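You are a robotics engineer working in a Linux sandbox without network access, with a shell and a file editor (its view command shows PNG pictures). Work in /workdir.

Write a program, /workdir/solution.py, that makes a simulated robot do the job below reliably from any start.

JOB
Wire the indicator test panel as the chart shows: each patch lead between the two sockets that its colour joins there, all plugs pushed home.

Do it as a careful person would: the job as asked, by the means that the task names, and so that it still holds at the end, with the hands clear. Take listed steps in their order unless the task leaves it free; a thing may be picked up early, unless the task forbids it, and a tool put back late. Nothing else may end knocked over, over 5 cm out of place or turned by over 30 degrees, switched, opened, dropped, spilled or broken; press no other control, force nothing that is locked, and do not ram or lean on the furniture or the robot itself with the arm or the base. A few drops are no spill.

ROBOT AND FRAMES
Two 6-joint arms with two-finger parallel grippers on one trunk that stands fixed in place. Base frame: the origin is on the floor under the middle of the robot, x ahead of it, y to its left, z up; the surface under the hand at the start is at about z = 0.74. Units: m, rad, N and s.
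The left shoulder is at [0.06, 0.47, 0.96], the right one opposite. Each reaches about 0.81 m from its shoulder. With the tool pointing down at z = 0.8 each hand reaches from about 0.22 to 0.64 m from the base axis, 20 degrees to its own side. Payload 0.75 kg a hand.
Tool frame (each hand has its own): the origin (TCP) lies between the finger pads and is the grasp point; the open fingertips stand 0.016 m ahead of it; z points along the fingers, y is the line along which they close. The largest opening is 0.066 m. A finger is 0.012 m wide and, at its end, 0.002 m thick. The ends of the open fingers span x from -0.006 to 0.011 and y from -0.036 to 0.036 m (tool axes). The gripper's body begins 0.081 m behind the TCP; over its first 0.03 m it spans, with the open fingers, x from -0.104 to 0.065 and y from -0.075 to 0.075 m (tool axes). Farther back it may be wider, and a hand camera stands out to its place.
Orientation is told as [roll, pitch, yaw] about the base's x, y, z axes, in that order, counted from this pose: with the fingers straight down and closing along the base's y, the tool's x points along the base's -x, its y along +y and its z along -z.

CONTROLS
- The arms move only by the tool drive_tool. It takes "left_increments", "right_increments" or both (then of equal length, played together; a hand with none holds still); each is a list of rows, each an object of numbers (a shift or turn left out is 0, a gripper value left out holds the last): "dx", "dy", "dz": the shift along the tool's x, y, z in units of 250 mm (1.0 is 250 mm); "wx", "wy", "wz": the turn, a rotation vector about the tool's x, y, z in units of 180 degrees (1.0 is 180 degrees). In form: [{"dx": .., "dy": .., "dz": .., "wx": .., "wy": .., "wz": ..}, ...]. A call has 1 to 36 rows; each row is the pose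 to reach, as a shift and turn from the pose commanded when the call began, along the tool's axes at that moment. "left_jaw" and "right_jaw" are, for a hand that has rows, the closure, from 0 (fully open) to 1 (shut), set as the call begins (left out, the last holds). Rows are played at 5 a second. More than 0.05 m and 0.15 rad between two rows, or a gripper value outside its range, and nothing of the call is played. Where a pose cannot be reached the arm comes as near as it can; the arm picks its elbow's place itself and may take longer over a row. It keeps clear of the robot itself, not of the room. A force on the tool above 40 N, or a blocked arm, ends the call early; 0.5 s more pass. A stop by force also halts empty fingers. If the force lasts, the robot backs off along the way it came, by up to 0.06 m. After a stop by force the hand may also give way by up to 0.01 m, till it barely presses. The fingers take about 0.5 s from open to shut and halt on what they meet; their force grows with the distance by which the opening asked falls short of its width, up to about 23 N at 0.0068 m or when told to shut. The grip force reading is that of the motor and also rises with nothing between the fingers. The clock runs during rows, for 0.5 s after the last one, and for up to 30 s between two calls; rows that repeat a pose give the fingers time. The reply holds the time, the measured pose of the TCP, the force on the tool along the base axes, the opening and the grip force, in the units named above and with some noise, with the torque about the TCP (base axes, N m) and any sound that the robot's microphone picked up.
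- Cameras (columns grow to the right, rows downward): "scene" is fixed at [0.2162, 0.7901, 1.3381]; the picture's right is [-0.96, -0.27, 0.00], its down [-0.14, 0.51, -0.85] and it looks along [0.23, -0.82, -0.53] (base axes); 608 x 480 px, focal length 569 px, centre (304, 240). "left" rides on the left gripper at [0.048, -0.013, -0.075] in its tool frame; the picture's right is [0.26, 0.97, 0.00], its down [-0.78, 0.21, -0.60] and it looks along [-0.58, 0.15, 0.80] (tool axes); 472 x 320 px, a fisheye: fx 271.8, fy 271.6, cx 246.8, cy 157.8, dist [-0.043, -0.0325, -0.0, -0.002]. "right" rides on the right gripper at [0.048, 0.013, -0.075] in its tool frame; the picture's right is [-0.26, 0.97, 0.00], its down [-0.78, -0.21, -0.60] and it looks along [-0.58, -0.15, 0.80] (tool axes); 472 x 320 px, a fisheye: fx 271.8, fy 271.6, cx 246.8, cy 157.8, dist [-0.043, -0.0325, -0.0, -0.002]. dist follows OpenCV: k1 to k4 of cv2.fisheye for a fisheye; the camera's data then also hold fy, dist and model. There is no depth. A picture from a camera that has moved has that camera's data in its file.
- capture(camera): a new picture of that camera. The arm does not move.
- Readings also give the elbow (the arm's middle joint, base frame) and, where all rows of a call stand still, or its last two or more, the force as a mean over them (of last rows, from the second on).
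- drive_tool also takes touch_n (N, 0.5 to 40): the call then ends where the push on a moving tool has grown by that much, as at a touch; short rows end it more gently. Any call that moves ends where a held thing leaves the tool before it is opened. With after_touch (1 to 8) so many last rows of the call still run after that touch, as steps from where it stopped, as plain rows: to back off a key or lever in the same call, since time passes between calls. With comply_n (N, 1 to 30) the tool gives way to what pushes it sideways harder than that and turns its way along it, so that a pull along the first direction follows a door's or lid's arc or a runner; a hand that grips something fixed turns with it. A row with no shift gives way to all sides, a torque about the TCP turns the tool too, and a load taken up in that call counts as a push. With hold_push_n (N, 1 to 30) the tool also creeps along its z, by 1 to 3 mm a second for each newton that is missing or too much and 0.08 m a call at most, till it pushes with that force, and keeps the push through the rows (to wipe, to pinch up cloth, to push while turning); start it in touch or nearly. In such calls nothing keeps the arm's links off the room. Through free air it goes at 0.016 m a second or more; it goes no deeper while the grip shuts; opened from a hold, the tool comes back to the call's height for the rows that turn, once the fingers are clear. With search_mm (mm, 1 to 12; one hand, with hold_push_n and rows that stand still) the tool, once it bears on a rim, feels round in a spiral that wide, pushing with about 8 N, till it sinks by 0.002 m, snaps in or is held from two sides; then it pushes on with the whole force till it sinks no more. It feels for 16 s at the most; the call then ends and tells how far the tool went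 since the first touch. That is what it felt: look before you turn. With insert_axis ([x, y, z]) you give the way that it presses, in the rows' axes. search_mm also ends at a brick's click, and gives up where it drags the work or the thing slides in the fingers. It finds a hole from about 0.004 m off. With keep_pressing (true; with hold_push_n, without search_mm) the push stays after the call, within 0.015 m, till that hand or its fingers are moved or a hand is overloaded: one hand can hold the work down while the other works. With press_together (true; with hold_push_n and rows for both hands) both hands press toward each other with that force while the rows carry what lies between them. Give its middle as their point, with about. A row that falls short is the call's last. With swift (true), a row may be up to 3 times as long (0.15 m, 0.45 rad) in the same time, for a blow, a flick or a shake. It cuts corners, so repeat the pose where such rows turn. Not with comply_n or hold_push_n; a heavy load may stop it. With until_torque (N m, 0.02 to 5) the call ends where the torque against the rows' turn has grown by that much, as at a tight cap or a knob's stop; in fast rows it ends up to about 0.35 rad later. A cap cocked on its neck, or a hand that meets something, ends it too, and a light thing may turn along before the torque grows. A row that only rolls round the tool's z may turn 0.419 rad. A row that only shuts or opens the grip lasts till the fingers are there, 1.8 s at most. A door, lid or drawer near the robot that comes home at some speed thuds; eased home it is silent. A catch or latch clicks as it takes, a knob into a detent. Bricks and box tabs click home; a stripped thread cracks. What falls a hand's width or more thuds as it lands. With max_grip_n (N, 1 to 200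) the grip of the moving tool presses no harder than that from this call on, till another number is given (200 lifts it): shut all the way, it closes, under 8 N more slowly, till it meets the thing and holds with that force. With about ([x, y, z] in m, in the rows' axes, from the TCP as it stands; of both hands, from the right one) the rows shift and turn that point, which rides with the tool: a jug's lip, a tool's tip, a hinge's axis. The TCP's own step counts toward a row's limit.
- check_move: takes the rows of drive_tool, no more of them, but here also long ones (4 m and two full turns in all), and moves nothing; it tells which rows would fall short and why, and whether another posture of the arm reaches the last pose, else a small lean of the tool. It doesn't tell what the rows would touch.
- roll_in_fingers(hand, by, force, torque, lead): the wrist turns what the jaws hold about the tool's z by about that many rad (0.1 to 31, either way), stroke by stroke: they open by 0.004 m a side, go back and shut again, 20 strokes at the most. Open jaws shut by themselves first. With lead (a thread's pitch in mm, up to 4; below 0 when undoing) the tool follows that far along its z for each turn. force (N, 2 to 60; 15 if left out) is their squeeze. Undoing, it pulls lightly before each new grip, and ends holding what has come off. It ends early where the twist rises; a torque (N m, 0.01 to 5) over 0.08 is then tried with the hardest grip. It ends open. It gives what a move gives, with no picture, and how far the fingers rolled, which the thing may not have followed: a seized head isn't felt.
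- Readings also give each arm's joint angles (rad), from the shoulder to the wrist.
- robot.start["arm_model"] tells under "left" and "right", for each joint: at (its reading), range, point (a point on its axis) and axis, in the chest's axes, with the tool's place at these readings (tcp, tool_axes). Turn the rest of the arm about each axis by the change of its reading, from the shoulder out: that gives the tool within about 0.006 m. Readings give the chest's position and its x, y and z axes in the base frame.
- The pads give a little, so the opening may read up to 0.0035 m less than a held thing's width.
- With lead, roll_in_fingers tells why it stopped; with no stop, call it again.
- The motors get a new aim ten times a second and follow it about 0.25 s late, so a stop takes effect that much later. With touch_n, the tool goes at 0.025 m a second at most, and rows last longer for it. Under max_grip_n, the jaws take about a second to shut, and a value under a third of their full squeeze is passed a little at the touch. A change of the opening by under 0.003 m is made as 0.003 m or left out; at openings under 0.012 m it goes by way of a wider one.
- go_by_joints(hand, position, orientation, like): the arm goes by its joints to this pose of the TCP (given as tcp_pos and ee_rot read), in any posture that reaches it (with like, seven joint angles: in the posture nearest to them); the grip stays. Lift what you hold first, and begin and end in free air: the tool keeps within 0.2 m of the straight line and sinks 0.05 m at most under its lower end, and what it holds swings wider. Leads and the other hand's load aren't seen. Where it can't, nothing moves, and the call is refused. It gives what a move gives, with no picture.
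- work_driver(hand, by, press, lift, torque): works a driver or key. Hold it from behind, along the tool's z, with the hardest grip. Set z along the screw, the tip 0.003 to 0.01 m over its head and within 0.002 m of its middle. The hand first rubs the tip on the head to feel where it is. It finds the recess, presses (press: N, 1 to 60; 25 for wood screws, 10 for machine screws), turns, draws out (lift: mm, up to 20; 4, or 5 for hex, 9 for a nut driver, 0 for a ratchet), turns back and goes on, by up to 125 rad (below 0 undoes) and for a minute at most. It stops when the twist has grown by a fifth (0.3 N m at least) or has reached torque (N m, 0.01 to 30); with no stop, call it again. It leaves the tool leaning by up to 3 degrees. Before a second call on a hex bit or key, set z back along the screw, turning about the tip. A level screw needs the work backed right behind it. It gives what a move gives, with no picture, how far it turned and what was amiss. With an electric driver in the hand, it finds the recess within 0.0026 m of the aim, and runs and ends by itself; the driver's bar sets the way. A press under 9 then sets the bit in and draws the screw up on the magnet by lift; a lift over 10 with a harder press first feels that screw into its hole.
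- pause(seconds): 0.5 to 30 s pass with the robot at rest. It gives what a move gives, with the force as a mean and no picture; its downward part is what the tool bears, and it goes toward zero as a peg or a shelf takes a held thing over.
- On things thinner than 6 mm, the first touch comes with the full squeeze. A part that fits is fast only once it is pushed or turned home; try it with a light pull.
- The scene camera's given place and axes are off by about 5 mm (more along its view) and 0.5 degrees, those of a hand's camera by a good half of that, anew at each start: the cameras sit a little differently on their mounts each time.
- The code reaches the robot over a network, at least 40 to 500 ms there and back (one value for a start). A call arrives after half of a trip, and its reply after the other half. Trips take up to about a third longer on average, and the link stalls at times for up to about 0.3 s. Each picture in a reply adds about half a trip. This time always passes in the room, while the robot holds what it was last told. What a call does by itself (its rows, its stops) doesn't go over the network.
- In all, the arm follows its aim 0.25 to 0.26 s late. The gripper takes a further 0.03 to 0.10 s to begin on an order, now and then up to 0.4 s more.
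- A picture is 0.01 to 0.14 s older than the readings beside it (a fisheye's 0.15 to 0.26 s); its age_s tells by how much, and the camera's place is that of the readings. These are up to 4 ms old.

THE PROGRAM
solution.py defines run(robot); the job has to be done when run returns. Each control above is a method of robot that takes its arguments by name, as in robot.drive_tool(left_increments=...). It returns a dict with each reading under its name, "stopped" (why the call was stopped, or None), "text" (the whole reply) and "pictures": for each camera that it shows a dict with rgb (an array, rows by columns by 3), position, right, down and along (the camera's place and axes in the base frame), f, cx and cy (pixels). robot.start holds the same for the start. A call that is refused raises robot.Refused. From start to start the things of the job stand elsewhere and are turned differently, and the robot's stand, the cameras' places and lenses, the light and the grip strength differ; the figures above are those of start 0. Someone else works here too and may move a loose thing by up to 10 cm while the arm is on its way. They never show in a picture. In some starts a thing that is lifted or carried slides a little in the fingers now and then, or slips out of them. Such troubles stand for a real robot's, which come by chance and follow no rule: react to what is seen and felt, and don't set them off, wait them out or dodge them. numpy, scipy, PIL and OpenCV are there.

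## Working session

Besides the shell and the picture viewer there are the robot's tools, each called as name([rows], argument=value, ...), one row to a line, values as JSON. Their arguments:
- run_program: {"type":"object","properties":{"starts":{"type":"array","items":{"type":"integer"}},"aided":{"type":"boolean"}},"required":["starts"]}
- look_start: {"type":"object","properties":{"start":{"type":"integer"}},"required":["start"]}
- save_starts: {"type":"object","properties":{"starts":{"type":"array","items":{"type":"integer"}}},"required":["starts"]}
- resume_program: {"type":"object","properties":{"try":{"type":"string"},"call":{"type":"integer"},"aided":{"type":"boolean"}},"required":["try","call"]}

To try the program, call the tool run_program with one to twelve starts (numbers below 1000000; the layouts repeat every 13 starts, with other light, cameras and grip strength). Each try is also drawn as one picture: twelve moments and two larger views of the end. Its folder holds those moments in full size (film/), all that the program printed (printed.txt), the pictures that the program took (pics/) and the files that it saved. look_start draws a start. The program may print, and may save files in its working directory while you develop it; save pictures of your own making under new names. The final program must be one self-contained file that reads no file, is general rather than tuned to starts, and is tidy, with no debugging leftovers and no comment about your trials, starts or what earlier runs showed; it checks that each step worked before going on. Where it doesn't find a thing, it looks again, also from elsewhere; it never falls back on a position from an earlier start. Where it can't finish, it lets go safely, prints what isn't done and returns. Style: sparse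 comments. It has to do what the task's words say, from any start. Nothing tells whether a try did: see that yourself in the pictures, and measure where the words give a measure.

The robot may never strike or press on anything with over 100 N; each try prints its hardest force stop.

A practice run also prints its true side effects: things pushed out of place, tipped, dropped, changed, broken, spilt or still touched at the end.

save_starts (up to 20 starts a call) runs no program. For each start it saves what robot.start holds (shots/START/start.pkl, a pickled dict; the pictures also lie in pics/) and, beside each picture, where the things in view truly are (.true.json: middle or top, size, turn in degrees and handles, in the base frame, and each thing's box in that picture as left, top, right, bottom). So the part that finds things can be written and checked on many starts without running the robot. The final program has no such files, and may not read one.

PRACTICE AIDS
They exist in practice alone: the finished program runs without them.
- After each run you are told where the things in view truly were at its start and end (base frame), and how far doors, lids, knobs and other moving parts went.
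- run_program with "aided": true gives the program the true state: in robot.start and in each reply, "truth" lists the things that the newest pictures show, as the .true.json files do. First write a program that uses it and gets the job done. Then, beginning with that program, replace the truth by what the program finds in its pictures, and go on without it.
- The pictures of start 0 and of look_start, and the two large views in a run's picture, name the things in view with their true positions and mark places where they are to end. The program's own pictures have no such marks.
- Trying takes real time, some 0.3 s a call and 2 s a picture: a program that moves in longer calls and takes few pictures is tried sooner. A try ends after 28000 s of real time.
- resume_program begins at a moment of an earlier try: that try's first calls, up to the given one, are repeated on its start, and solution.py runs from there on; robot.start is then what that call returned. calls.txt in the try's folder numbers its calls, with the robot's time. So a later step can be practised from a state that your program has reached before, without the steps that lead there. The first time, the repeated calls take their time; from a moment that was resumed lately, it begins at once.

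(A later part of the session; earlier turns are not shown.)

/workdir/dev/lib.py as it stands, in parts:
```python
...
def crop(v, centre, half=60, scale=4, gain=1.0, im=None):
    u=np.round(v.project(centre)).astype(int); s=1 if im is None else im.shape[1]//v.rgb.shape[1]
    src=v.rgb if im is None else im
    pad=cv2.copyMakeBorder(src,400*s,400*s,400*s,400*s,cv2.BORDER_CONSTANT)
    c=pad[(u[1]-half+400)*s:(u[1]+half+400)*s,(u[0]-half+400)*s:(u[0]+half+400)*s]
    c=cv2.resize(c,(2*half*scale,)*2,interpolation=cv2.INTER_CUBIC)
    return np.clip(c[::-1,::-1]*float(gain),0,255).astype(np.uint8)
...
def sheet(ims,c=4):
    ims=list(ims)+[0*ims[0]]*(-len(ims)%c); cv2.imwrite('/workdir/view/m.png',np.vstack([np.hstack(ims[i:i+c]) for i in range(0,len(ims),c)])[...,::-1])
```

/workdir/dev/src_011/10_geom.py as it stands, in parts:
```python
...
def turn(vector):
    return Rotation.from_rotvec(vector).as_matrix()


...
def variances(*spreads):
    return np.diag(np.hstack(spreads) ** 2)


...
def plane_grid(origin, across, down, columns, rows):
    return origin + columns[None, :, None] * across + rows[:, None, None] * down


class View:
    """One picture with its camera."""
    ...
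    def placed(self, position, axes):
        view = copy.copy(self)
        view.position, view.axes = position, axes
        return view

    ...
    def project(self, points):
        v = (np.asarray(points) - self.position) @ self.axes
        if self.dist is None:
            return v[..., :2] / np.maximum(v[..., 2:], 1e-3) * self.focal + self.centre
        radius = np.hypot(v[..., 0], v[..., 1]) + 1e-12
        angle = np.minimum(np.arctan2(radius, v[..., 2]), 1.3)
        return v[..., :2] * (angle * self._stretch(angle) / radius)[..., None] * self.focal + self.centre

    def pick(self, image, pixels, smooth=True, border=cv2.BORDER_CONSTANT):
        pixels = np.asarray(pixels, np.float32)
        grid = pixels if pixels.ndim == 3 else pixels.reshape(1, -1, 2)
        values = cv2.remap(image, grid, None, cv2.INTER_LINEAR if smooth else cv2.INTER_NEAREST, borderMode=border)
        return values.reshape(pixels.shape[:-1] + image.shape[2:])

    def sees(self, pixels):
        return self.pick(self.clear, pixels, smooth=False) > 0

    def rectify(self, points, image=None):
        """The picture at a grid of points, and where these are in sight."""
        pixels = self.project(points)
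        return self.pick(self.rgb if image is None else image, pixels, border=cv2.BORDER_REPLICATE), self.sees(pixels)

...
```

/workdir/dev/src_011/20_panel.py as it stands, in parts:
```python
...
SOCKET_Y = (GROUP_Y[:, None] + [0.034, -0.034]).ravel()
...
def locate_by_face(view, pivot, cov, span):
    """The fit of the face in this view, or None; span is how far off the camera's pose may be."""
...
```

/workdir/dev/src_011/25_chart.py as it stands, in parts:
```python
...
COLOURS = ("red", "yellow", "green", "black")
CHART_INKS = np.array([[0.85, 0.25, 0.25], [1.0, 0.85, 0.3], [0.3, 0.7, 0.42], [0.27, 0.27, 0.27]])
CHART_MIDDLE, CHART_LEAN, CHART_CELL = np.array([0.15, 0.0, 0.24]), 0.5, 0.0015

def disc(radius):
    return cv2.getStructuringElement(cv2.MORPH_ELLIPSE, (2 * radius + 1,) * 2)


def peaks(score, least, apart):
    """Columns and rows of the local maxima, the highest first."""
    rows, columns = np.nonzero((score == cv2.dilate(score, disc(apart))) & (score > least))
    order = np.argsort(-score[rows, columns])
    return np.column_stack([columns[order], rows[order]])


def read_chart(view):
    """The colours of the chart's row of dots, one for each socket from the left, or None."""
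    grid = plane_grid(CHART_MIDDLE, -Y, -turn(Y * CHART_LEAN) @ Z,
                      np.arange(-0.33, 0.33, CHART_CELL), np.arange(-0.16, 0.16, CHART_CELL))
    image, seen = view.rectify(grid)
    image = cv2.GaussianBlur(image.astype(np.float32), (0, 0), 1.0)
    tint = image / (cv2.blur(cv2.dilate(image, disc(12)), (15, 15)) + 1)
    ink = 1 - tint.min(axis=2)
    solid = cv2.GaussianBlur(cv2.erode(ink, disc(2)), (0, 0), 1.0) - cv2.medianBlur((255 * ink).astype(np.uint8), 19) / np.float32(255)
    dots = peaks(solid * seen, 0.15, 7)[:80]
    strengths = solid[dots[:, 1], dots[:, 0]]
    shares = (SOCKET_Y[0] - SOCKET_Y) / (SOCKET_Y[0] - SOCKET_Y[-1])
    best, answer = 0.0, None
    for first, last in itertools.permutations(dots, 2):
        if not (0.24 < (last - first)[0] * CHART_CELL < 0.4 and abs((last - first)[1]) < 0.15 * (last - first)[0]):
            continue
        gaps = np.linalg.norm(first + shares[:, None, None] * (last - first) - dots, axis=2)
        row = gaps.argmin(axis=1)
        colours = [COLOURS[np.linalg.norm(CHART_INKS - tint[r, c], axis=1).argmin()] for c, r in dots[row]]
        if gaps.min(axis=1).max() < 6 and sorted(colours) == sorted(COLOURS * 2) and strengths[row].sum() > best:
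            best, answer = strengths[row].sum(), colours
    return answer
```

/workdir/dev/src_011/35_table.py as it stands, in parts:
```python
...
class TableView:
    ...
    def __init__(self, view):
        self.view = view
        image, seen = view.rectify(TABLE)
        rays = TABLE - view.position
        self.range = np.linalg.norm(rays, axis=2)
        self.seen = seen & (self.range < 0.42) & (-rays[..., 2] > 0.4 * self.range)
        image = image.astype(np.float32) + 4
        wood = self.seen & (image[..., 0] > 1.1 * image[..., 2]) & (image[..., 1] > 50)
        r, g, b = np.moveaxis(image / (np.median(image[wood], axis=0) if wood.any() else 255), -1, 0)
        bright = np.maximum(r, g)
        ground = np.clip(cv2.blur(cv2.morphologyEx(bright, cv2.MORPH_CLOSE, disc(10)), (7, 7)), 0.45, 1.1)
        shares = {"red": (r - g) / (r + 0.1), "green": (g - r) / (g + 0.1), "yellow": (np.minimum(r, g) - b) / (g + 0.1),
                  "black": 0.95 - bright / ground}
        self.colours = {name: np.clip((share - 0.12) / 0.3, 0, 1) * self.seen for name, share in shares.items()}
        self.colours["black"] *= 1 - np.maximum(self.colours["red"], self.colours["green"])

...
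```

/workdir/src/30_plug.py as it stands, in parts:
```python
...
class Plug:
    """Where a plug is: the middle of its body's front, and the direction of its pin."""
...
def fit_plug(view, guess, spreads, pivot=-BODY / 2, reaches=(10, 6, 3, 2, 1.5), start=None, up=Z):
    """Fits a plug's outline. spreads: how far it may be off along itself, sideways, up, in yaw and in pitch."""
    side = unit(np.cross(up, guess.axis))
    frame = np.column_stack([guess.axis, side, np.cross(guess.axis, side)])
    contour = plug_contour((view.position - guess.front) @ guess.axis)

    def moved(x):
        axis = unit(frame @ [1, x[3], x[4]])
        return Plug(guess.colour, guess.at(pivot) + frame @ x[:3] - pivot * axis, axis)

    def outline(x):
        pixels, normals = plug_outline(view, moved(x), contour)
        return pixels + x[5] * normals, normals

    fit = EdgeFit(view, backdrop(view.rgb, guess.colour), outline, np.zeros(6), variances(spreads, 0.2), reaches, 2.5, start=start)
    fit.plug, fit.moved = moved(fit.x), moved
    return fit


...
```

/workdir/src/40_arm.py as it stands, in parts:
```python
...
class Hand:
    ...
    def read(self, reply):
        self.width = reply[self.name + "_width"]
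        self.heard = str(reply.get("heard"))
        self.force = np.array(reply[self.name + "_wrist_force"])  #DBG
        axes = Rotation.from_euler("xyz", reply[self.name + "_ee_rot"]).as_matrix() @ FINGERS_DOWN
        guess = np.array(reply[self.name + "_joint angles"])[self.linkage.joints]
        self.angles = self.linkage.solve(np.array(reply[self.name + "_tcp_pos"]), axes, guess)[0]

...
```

View /workdir/start0/pics/000_scene.png

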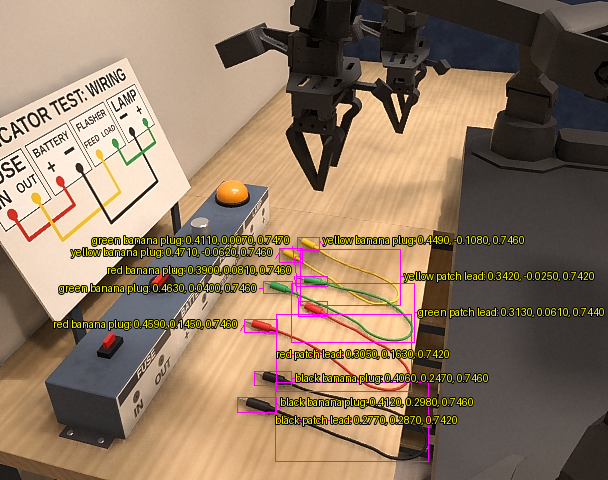

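View /workdir/runs/013_start28/maps.png

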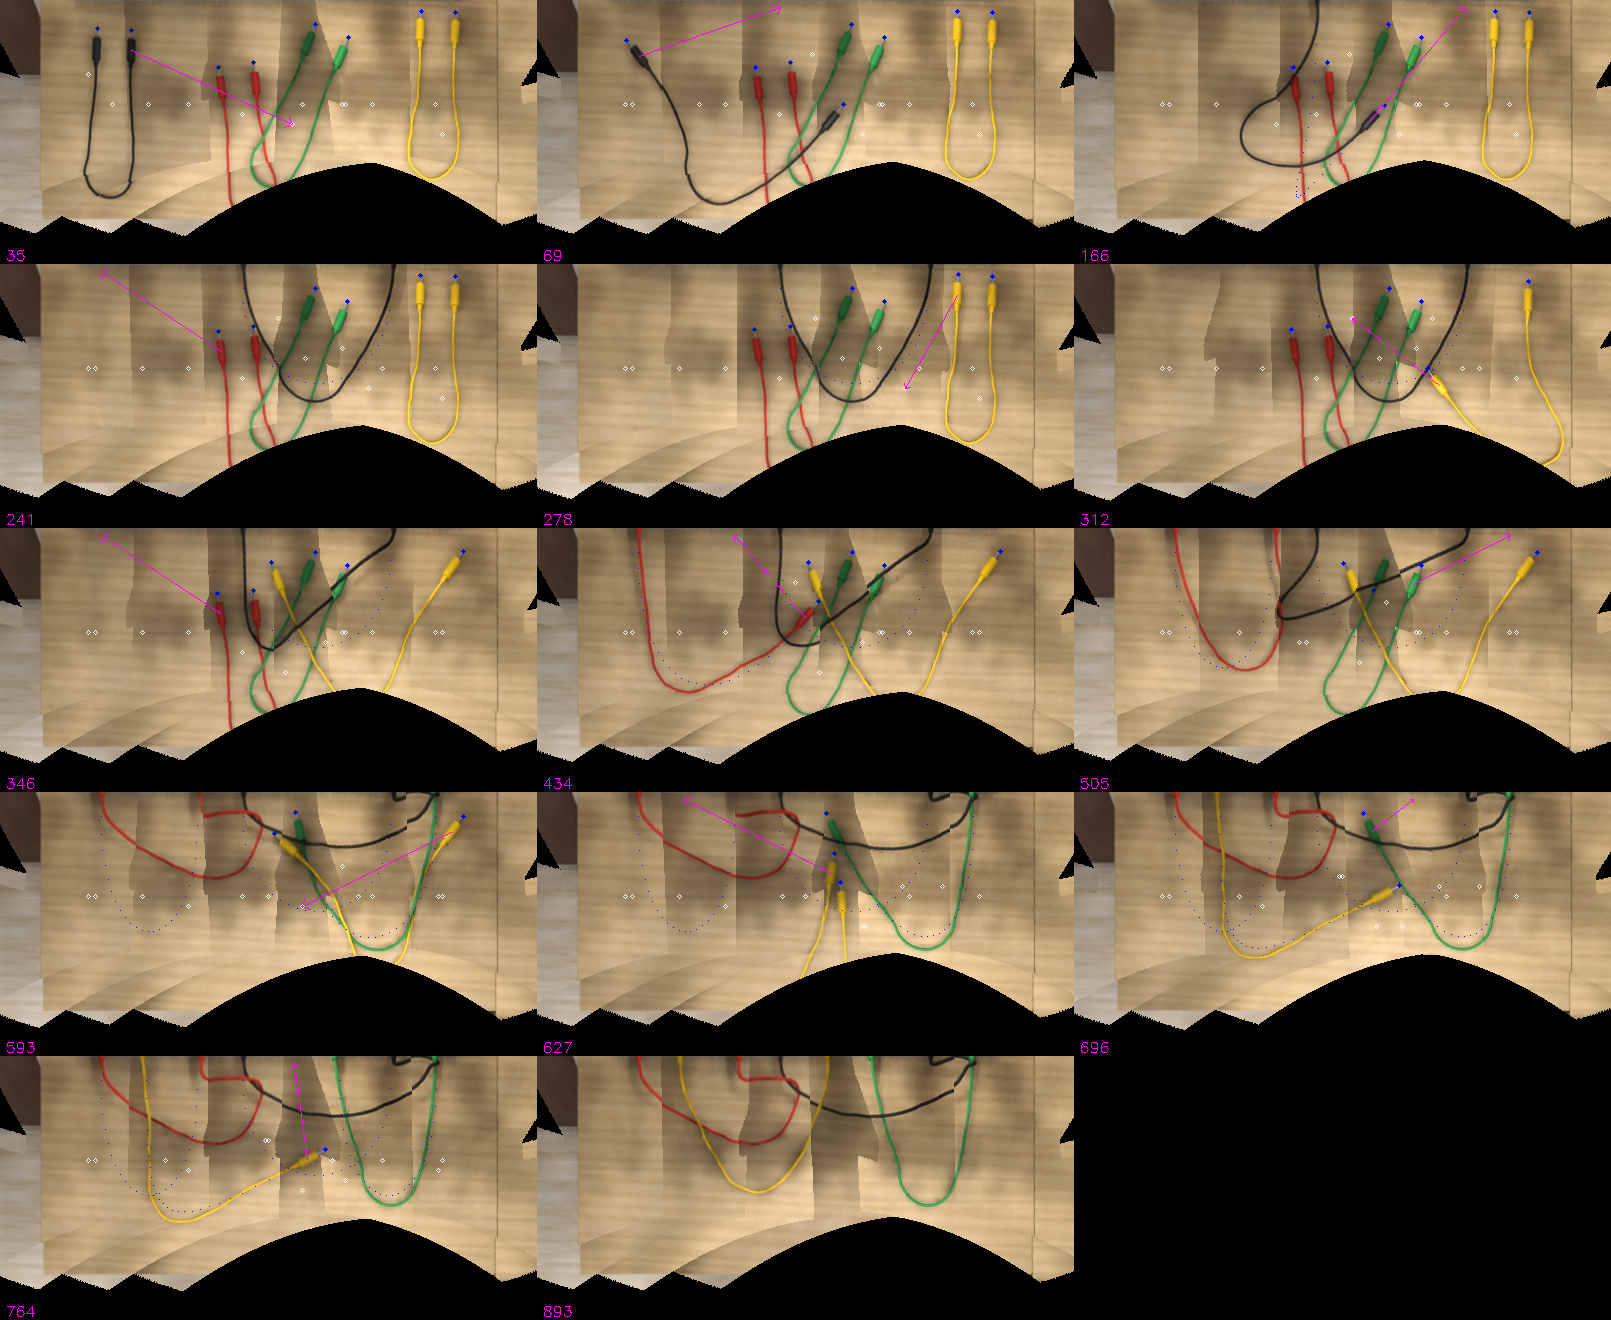

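View /workdir/runs/013_start34/maps.png

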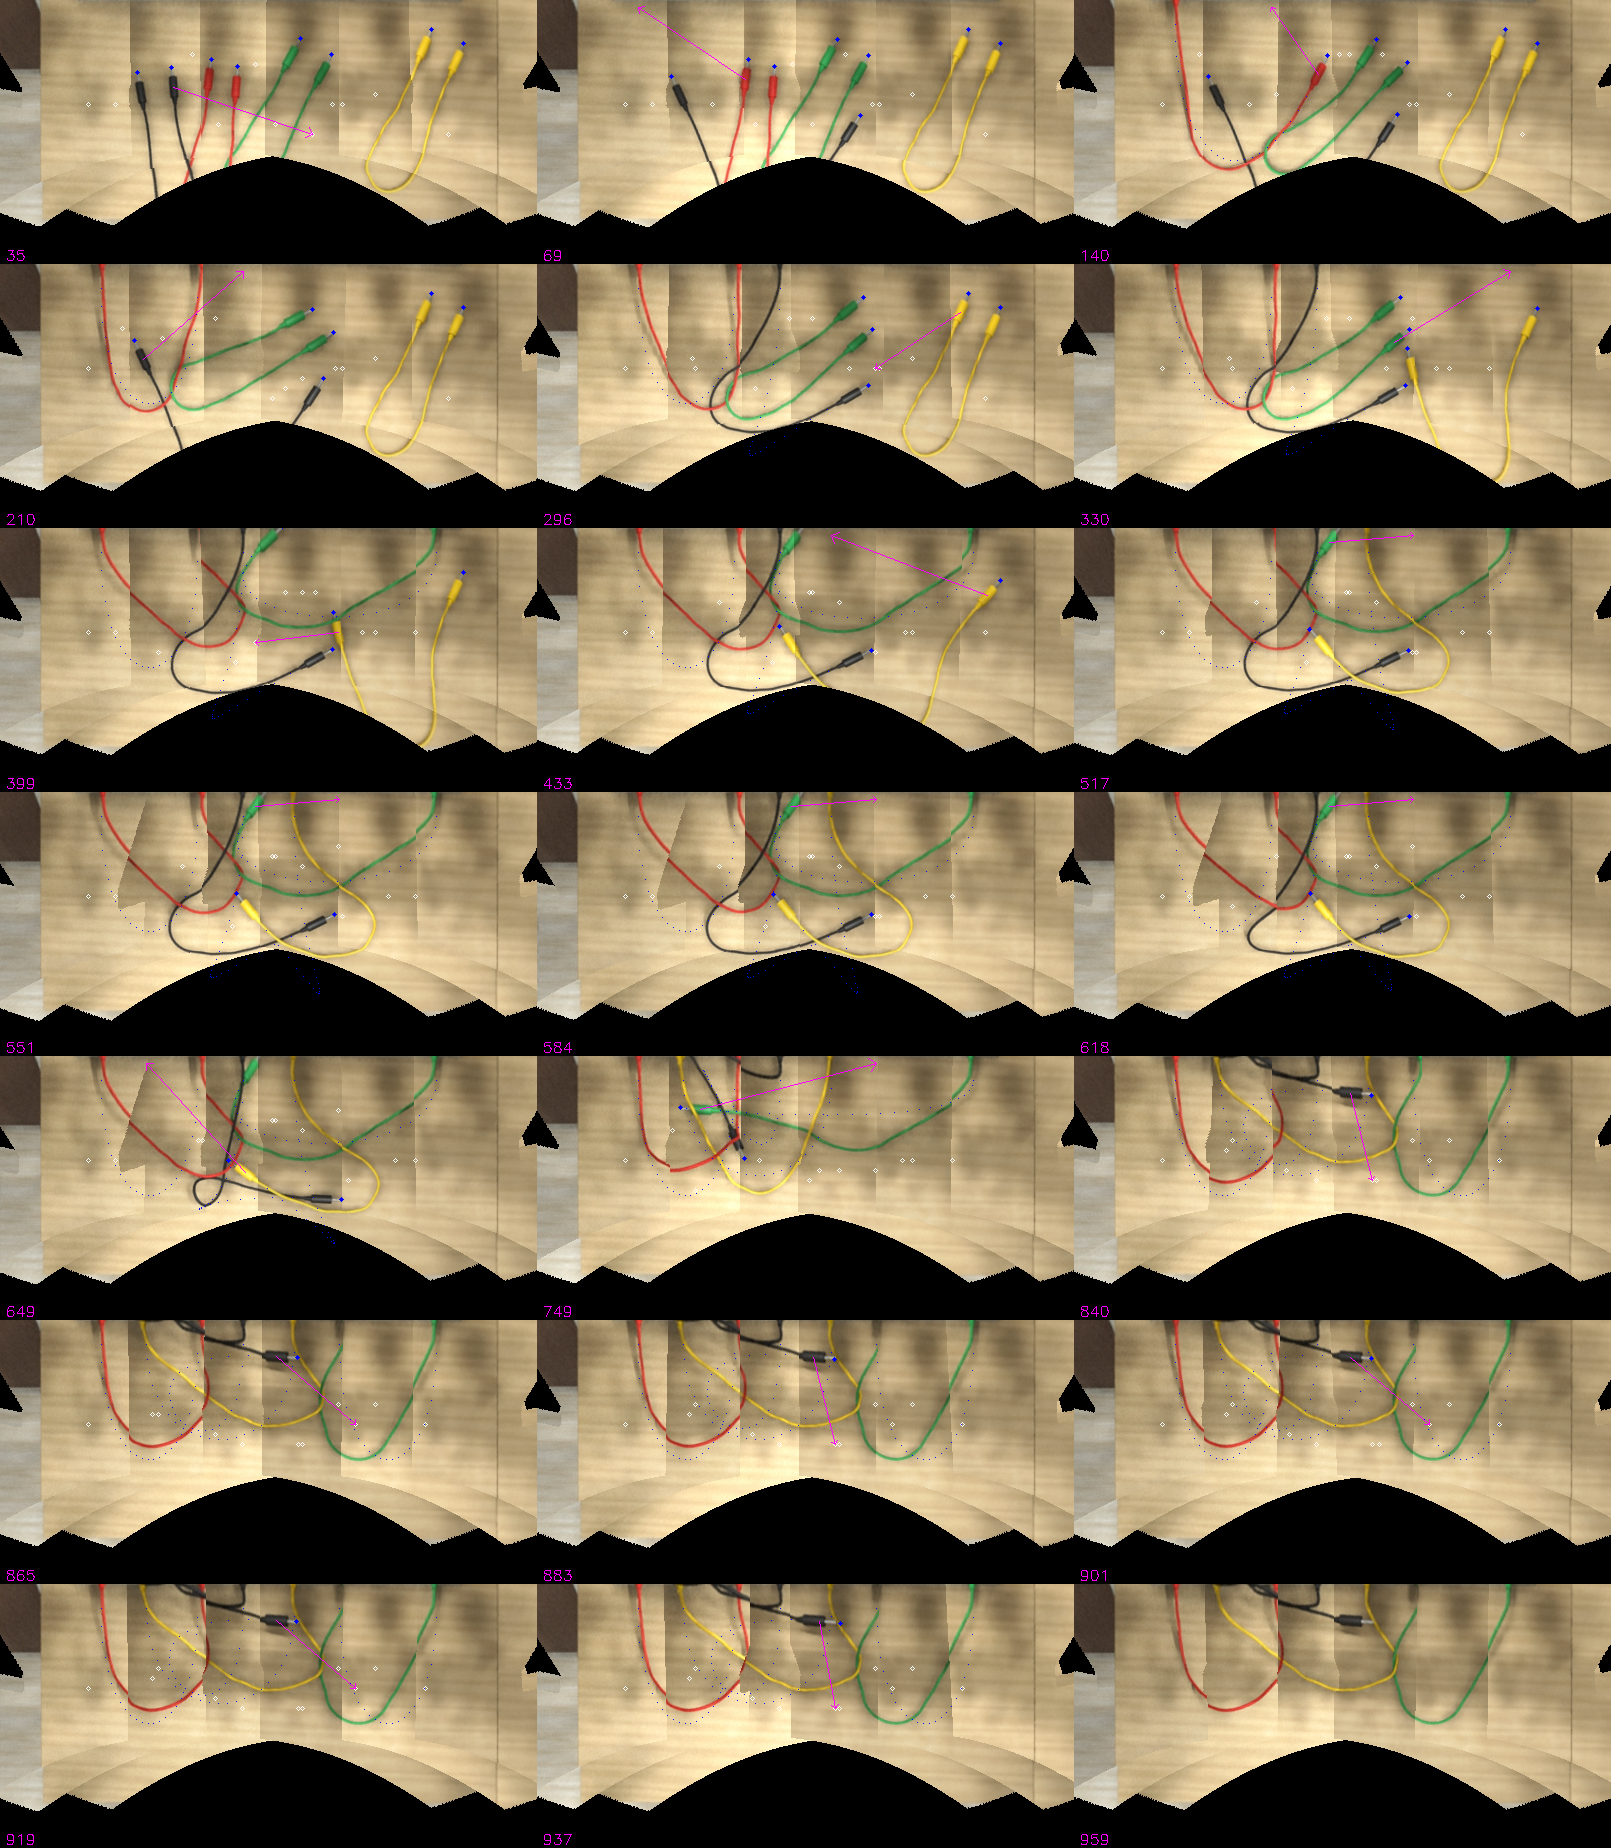

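```bash
cd /workdir; cat dev/s9.py dev/exp.sh dev/explib.py dev/v4.py; ls runs/013_start28; df -h . | tail -1
```

```text
exec(open('/workdir/dev/lib.py').read())
plog=lambda *a: print(*a) if a[0] in ('PLAN',) else None
for s in range(13,25):
    vs=load_views(f'runs/010_start{s}/views.pkl'); log=pickle.load(open(f'runs/010_start{s}/log.pkl','rb'))
    class R: start=log[0][2]
    j=Job(R); j.set_origin(vs[0][3]); t0=time.time()
    j.sockets=[Place(Plug(c,socket_place(n),X),n) for n,c in enumerate(read_chart(vs[0][2]))]
    tables=[TableView(vs[k][2]) for k in (2,3,4,8,9,10)]
    leads=j.leads(tables); t1=time.time()
    pl=Planner(j.hands,j.sockets,j.free_spots(tables),[]); m=pl.first_move(leads); print(s,(j.origin*100)[:2],[len(v) for v in leads.values()],round(t1-t0,1),round(time.time()-t1,1), sum(any(np.isfinite(h.strain(np.array(q[:3]),tool_axes(np.radians(q[3])))) and (q[1]+j.origin[1])*h.side>0 for h in j.hands) for q in SURVEY+CLOSE_SURVEY),[round(min(j.seating(h,n)[0] for h in j.hands),1) for n in range(8)])
#!/bin/bash
# exp.sh run call file : the run's own program up to that call, then experiment(hand...) from the file
cd /workdir
grep -v "^RESUME = " runs/$1/solution.py > solution.py
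cat $3 >> solution.py
cat >> solution.py <<F

RESUME = ('/workdir/runs/$1/log.pkl', $2)
_drive = Hand.drive
def _patched(self, *a, **k):
    r = _drive(self, *a, **k)
    if len(REC.log) - 1 == $2:
        open('dbg.txt', 'w').close(); experiment(self); raise Diverged()
    return r
Hand.drive = _patched
F
python3 -c "import solution"
D = np.radians
VIEWS = []
def setup(robot):
    hands = [Hand(robot, n) for n in ('left', 'right')]
    for h in hands:
        h.jump(np.array([0.30, 0.36 * h.side, 1.0]), tool_axes(D(15)))
    v = View(robot.capture(camera='scene')['pictures']['scene']); org = np.array([0.55, 0.0, 0.74]); v = v.placed(v.position - org, v.axes)
    f = locate_by_face(v, np.zeros(3), variances(0.1, 0.2, 0.01, 0.005, 0.005, 0.1), (0.09, 0.2, 0.02, 0))
    org = org - f.x[:3]; org[2] = 0.74; plog('origin', org * 1000, np.degrees(f.x[3:6]))
    for h in hands:
        h.origin = org; h.seen_at = h.pose()
    return hands, org
def calib(h):
    vs = []
    for p, t in (([-0.25, 0.15, 0.22], 5), ([-0.2, 0.08, 0.16], -15)):
        h.move((np.array(p) * [1, h.side, 1], tool_axes(D(t)))); vs.append(h.snap())
    mp, sh = fit_mount(vs[0], np.max([v.rgb.mean(2) for v in vs], 0), h.width); plog('mount', (mp - h.mount[0]) * 1000, sh)
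    h.mount = (mp, h.mount[1])
    for p, t in (([-0.22, 0.12, 0.16], 10), ([-0.12, 0.12, 0.07], 20)):
        go(h, np.array(p) * [1, h.side, 1], tool_axes(D(t))); look(h)
def go(h, p, R, **kw):
    r = h.move((p, R), **kw); P, A = h.pose(); plog('go', p * 1000, 'err', (P - p) * 1000, np.degrees(turn_between(R, A)), 'F', h.force, 'w', h.width); return r
def look(h, quiet=False):
    P0, A0 = h.pose(); v = h.look(); P, A = h.pose(); f = h.face_fit
    if not quiet or not h.located: plog('look', h.located, 'corr', (P - P0) * 1000, np.degrees(turn_between(A0, A)), 'sd', np.sqrt(np.diag(h.cov))[:3] * 1000, f and (int(f.inliers.sum()), round(float(f.share), 2), round(float(f.surprise), 1)))
    VIEWS.append((len(REC.log) - 1, h.name, v, P, A, h.width, REC.truth))
    return v
def dump():
    pickle.dump([(i, n, dict(v.__dict__), P, A, w, t) for i, n, v, P, A, w, t in VIEWS], open('views.pkl', 'wb'))
def true_plug(colour, near, org):
    ts = [t for t in REC.truth if t['name'] == colour + ' banana plug']
    if not ts: return None
    return min(ts, key=lambda t: np.linalg.norm(np.array(t['centre']) - org - near))
def tstr(colour, near, org):
    t = true_plug(colour, near, org); return t and ((np.array(t['centre']) - org) * 1000, t['yaw'], t['tilt'])
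exec(open('/workdir/dev/lib.py').read())
D=pickle.load(open('dev/meas.pkl','rb')); R=[]
def feats(v,p):
    line=p.front+np.arange(-0.02,0.0131,0.0005)[:,None]*p.axis
    px=v.project(line); c=v.pick(cv2.GaussianBlur(v.rgb,(0,0),1.0).astype(np.float32),px)+8; ok=v.sees(px)
    r,g,b=c.T; body=np.arange(len(r))<36
    f={'red':(r-g)/r,'green':(g-r)/g,'yellow':(np.minimum(r,g)-b)/g,'black':1-c.max(1)/np.median(c.max(1)[body&ok])}
    return {k:float(np.sort(x[ok])[-3]) for k,x in f.items()}
for run,i,vd,col,front,ax,k in D:
    v=View.__new__(View); v.__dict__.update(vd); p=Plug(col,front,ax); R.append((run,i,col,k,feats(v,p),v,p))
ims=[]
for c in COLOURS:
    S=sorted([r for r in R if r[2]!=c],key=lambda r:-r[4][c])
    print(c,' '.join('%s/%d%s:%.2f'%(r[0],r[1],r[2][0],r[4][c]) for r in S[:16]),'| med %.2f'%S[len(S)//2][4][c])
    for r in S[:16 if c=='black' else 3 if c!='yellow' else 2]:
        im=np.ascontiguousarray(crop(r[5],r[6].front,45,2,1.3)); cv2.putText(im,'%s/%d %s%.2f'%(r[0],r[1],c[0],r[4][c]),(3,12),0,0.45,(255,0,255)); ims.append(im)
sheet(ims,8)
calls.txt
dbg.txt
film
film.png
log.pkl
maps.png
pics
printed.txt
solution.py
views.pkl
/dev/vda        252G  5.8G   76G   8% /
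```

```bash
cd /workdir; cp -r src dev/src_013; rm -rf runs/00[1-9]_* runs/011_* runs/012_*; cat > dev/w1.py <<'E'
exec(open('/workdir/dev/lib.py').read())
S=pickle.load(open('dev/scenes.pkl','rb'))
import types
src=open('src/25_chart.py').read()
rows=[]
for name,pic,pic0 in S:
    view=View(pic); view=view.placed(view.position-[0.53,0,0.74],view.axes)
    fit=locate_by_face(view, np.zeros(3), variances(0.1, 0.2, 0.01, 0.005, 0.005, 0.1), (0.09, 0.2, 0.02, 0))
    view=view.placed(view.position + fit.x[:3], view.axes)
    grid = plane_grid(CHART_MIDDLE, -Y, -turn(Y * CHART_LEAN) @ Z, np.arange(-0.33, 0.33, CHART_CELL), np.arange(-0.16, 0.16, CHART_CELL))
    image, seen = view.rectify(grid)
    image = cv2.GaussianBlur(image.astype(np.float32), (0, 0), 1.0)
    tint = image / (cv2.blur(cv2.dilate(image, disc(12)), (15, 15)) + 1)
    ink = 1 - tint.min(axis=2)
    solid = cv2.GaussianBlur(cv2.erode(ink, disc(2)), (0, 0), 1.0) - cv2.medianBlur((255 * ink).astype(np.uint8), 19) / np.float32(255)
    dots = peaks(solid * seen, 0.15, 7)[:80]
    strengths = solid[dots[:, 1], dots[:, 0]]
    shares = (SOCKET_Y[0] - SOCKET_Y) / (SOCKET_Y[0] - SOCKET_Y[-1])
    best=(0,None)
    for first, last in itertools.permutations(dots, 2):
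        if not (0.24 < (last - first)[0] * CHART_CELL < 0.4 and abs((last - first)[1]) < 0.15 * (last - first)[0]): continue
        gaps = np.linalg.norm(first + shares[:, None, None] * (last - first) - dots, axis=2); row = gaps.argmin(axis=1)
        r,g,b=tint[dots[row,1],dots[row,0]].T
        sc=np.array([(r-g)/(r+.1),(np.minimum(r,g)-b)/(g+.1),(g-r)/(g+.1),0*r+0.14]); cl=sc.argmax(0)
        if gaps.min(axis=1).max() < 6 and sorted(cl)==[0,0,1,1,2,2,3,3] and strengths[row].sum()>best[0]: best=(strengths[row].sum(),cl,sc,gaps.min(axis=1).max())
    if best[1] is None: print(name,None); continue
    sc=np.sort(best[2],0); print(name,''.join('rygk'[c] for c in best[1]),' '.join('%.2f'%x for x in sc[-1]-sc[-2]),'%.1f'%best[3])
E
python3 dev/w1.py; python3 - <<'E'
import pickle
log=pickle.load(open('/workdir/runs/013_start28/log.pkl','rb'))
for l in log:
    if l[2].get('heard') and 'snap' in str(l[2]['heard']): print(l[0], repr(l[2]['heard'])); 
print([ (l[0],repr(l[2].get('heard')), list(l[2].keys())) for l in log[2:4]])
E
```

```text
13 ryrkygkg 0.52 0.57 0.52 0.12 0.58 0.44 0.12 0.44 0.5
14 ryrkygkg 0.52 0.56 0.51 0.08 0.54 0.45 0.07 0.44 1.0
15 ryrkygkg 0.54 0.62 0.54 0.13 0.61 0.45 0.12 0.42 1.1
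16 ryrkygkg 0.55 0.62 0.55 0.13 0.63 0.47 0.14 0.45 1.3
17 ryrkygkg 0.51 0.54 0.52 0.10 0.57 0.42 0.09 0.42 0.6
18 ryrkygkg 0.53 0.61 0.53 0.13 0.58 0.44 0.12 0.42 0.6
19 ryrkygkg 0.54 0.63 0.54 0.13 0.62 0.45 0.13 0.44 1.0
20 ryrkygkg 0.55 0.61 0.53 0.07 0.61 0.42 0.07 0.41 0.9
21 ryrkygkg 0.54 0.62 0.53 0.11 0.61 0.43 0.09 0.41 1.0
22 ryrkygkg 0.50 0.49 0.51 0.08 0.49 0.39 0.09 0.40 1.1
23 ryrkygkg 0.51 0.56 0.50 0.12 0.54 0.41 0.11 0.41 0.4
24 ryrkygkg 0.54 0.60 0.54 0.12 0.61 0.44 0.11 0.42 0.6
26 ryrkygkg 0.50 0.55 0.53 0.12 0.61 0.46 0.12 0.46 1.0
27 ryrkygkg 0.44 0.42 0.45 0.13 0.44 0.38 0.13 0.39 0.8
28 ryrkygkg 0.50 0.57 0.52 0.13 0.60 0.45 0.14 0.44 0.5
29 ryrkygkg 0.48 0.54 0.50 0.11 0.56 0.41 0.11 0.42 0.8
30 ryrkygkg 0.54 0.59 0.54 0.08 0.56 0.40 0.07 0.40 0.9
31 ryrkygkg 0.55 0.62 0.55 0.13 0.63 0.47 0.14 0.46 0.7
32 ryrkygkg 0.53 0.60 0.53 0.10 0.61 0.47 0.13 0.47 1.1
33 ryrkygkg 0.53 0.61 0.51 0.11 0.59 0.42 0.11 0.40 0.8
34 ryrkygkg 0.52 0.60 0.52 0.09 0.62 0.43 0.09 0.43 0.9
35 ryrkygkg 0.55 0.65 0.56 0.11 0.65 0.48 0.12 0.48 0.8
36 ryrkygkg 0.51 0.57 0.53 0.14 0.61 0.47 0.13 0.48 1.3
37 ryrkygkg 0.50 0.51 0.49 0.13 0.45 0.35 0.13 0.33 1.0
drive_tool 'snap'
drive_tool 'snap'
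drive_tool 'snap'
drive_tool 'snap'
drive_tool 'snap'
drive_tool 'snap'
drive_tool 'snap'
drive_tool 'snap'
[('go_by_joints', 'None', ['stopped', 'text', 'time', 'left_tcp_pos', 'left_ee_rot', 'left_wrist_force', 'left_ft_torque', 'left_width', 'left_finger_force', 'left_joint angles', 'left_elbow', 'right_tcp_pos', 'right_ee_rot', 'right_wrist_force', 'right_ft_torque', 'right_width', 'right_finger_force', 'right_joint angles', 'right_elbow', 'chest position', 'chest axes', 'truth', 'pictures']), ('capture', 'None', ['stopped', 'text', 'taken', 'truth', 'pictures'])]
```

```bash
cd /workdir; python3 - <<'E'
import re
def sub(f,a,b):
    s=open('src/'+f).read(); assert s.count(a)==1,(f,a,s.count(a)); open('src/'+f,'w').write(s.replace(a,b))
# chart
sub('25_chart.py','''CHART_INKS = np.array([[0.85, 0.25, 0.25], [1.0, 0.85, 0.3], [0.3, 0.7, 0.42], [0.27, 0.27, 0.27]])
''','')
sub('25_chart.py','''def read_chart(view):''','''def hues(image):
    """How red, yellow and green an image with values of about 1 is."""
    r, g, b = np.moveaxis(image, -1, 0)
    return {"red": (r - g) / (r + 0.1), "yellow": (np.minimum(r, g) - b) / (g + 0.1), "green": (g - r) / (g + 0.1)}


def ink_colour(tint):
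    shares = {**hues(tint), "black": 0.25}
    return max(shares, key=shares.get)


def read_chart(view):''')
sub('25_chart.py','''        colours = [COLOURS[np.linalg.norm(CHART_INKS - tint[r, c], axis=1).argmin()] for c, r in dots[row]]
''','''        colours = [inks[index] for index in row]
''')
sub('25_chart.py','''    shares = (SOCKET_Y[0]''','''    inks = [ink_colour(tint[row, column]) for column, row in dots]
    shares = (SOCKET_Y[0]''')
# table
sub('35_table.py','''        r, g, b = np.moveaxis(image / (np.median(image[wood], axis=0) if wood.any() else 255), -1, 0)
        bright = np.maximum(r, g)
''','''        image /= np.median(image[wood], axis=0) if wood.any() else 255
        bright = image[..., :2].max(axis=2)
''')
sub('35_table.py','''        shares = {"red": (r - g) / (r + 0.1), "green": (g - r) / (g + 0.1), "yellow": (np.minimum(r, g) - b) / (g + 0.1),
                  "black": 0.95 - bright / ground}
''','''        shares = {**hues(image), "black": 0.95 - bright / ground}
''')
# plug
sub('30_plug.py','''    fit.plug, fit.moved = moved(fit.x), moved
''','''    fit.plug, fit.moved, fit.front_rim = moved(fit.x), moved, contour[3] > 0
''')
open('src/30_plug.py','a').write('''

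def has_rider(view, plug):
    """Whether a cord lies across the plug's pin or across the front of its body."""
    image = cv2.GaussianBlur(view.rgb, (0, 0), 1.0).astype(np.float32) / 80
    aheads = np.arange(-0.016, 0.0131, 0.0005)
    line = view.project(plug.front + aheads[:, None] * plug.axis)
    tint = view.pick(image, line)
    bright = tint.max(axis=1) + 0.1
    around = view.pick(cv2.morphologyEx(image.max(axis=2), cv2.MORPH_CLOSE, disc(11)), line) + 0.1
    shares = {**hues(tint), "black": (1 - bright / around) * (np.ptp(tint, axis=1) < 0.35 * bright)}
    shares[plug.colour] *= aheads > 0.008
    RIDE[:] = [(float(np.sort(s * view.sees(line))[-3]), c) for c, s in shares.items()]  #DBG
    return any(np.sum((share > 0.47) & view.sees(line)) >= 3 for share in shares.values())
RIDE = []  #DBG
''')
E
cat > dev/w2.py <<'E'
exec(open('/workdir/dev/lib.py').read())
D=pickle.load(open('dev/meas.pkl','rb')); R=[]
for run,i,vd,col,front,ax,k in D:
    v=View.__new__(View); v.__dict__.update(vd); p=Plug(col,front,ax); r=has_rider(v,p); R.append((max(RIDE),run,i,col,v,p))
R.sort(key=lambda r:-r[0][0]); ims=[]
for r in R[:40]:
    im=np.ascontiguousarray(crop(r[4],r[5].front,45,2,1.3)); cv2.putText(im,'%s/%d %s%.2f'%(r[1],r[2],r[0][1][0],r[0][0]),(3,12),0,0.45,(255,0,255)); ims.append(im)
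sheet(ims,8); print(len(R))
for name,pic,pic0 in pickle.load(open('dev/scenes.pkl','rb')):
    view=View(pic); view=view.placed(view.position-[0.53,0,0.74],view.axes)
    fit=locate_by_face(view, np.zeros(3), variances(0.1, 0.2, 0.01, 0.005, 0.005, 0.1), (0.09, 0.2, 0.02, 0))
    print(''.join(c[0] for c in read_chart(view.placed(view.position + fit.x[:3], view.axes))),end=' ')
E
python3 dev/w2.py; cat dev/sock.py
```

```text
222
ryrbygbg ryrbygbg ryrbygbg ryrbygbg ryrbygbg ryrbygbg ryrbygbg ryrbygbg ryrbygbg ryrbygbg ryrbygbg ryrbygbg ryrbygbg ryrbygbg ryrbygbg ryrbygbg ryrbygbg ryrbygbg ryrbygbg ryrbygbg ryrbygbg ryrbygbg ryrbygbg ryrbygbg exec(open('/workdir/dev/lib.py').read())
import re
out=[]
for f in sorted(glob.glob('runs/013_*/dbg.txt')):
    run=f.split('/')[1]; want={}
    for l in open(f):
        m=re.match(r'\[(\d+)\]   socket (\d) gap (\S+).*TRUE \[(.*?)\]',l)
        if m: want[int(m.group(1))]=(int(m.group(2)),[float(x) for x in m.group(4).split()])
    if not want: continue
    for v in load_views(f'runs/{run}/views.pkl'):
        if v[0] in want: out.append((run[-2:],v[0],dict(v[2].__dict__),*want[v[0]]))
pickle.dump(out,open('dev/sock.pkl','wb')); print(len(out))
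```

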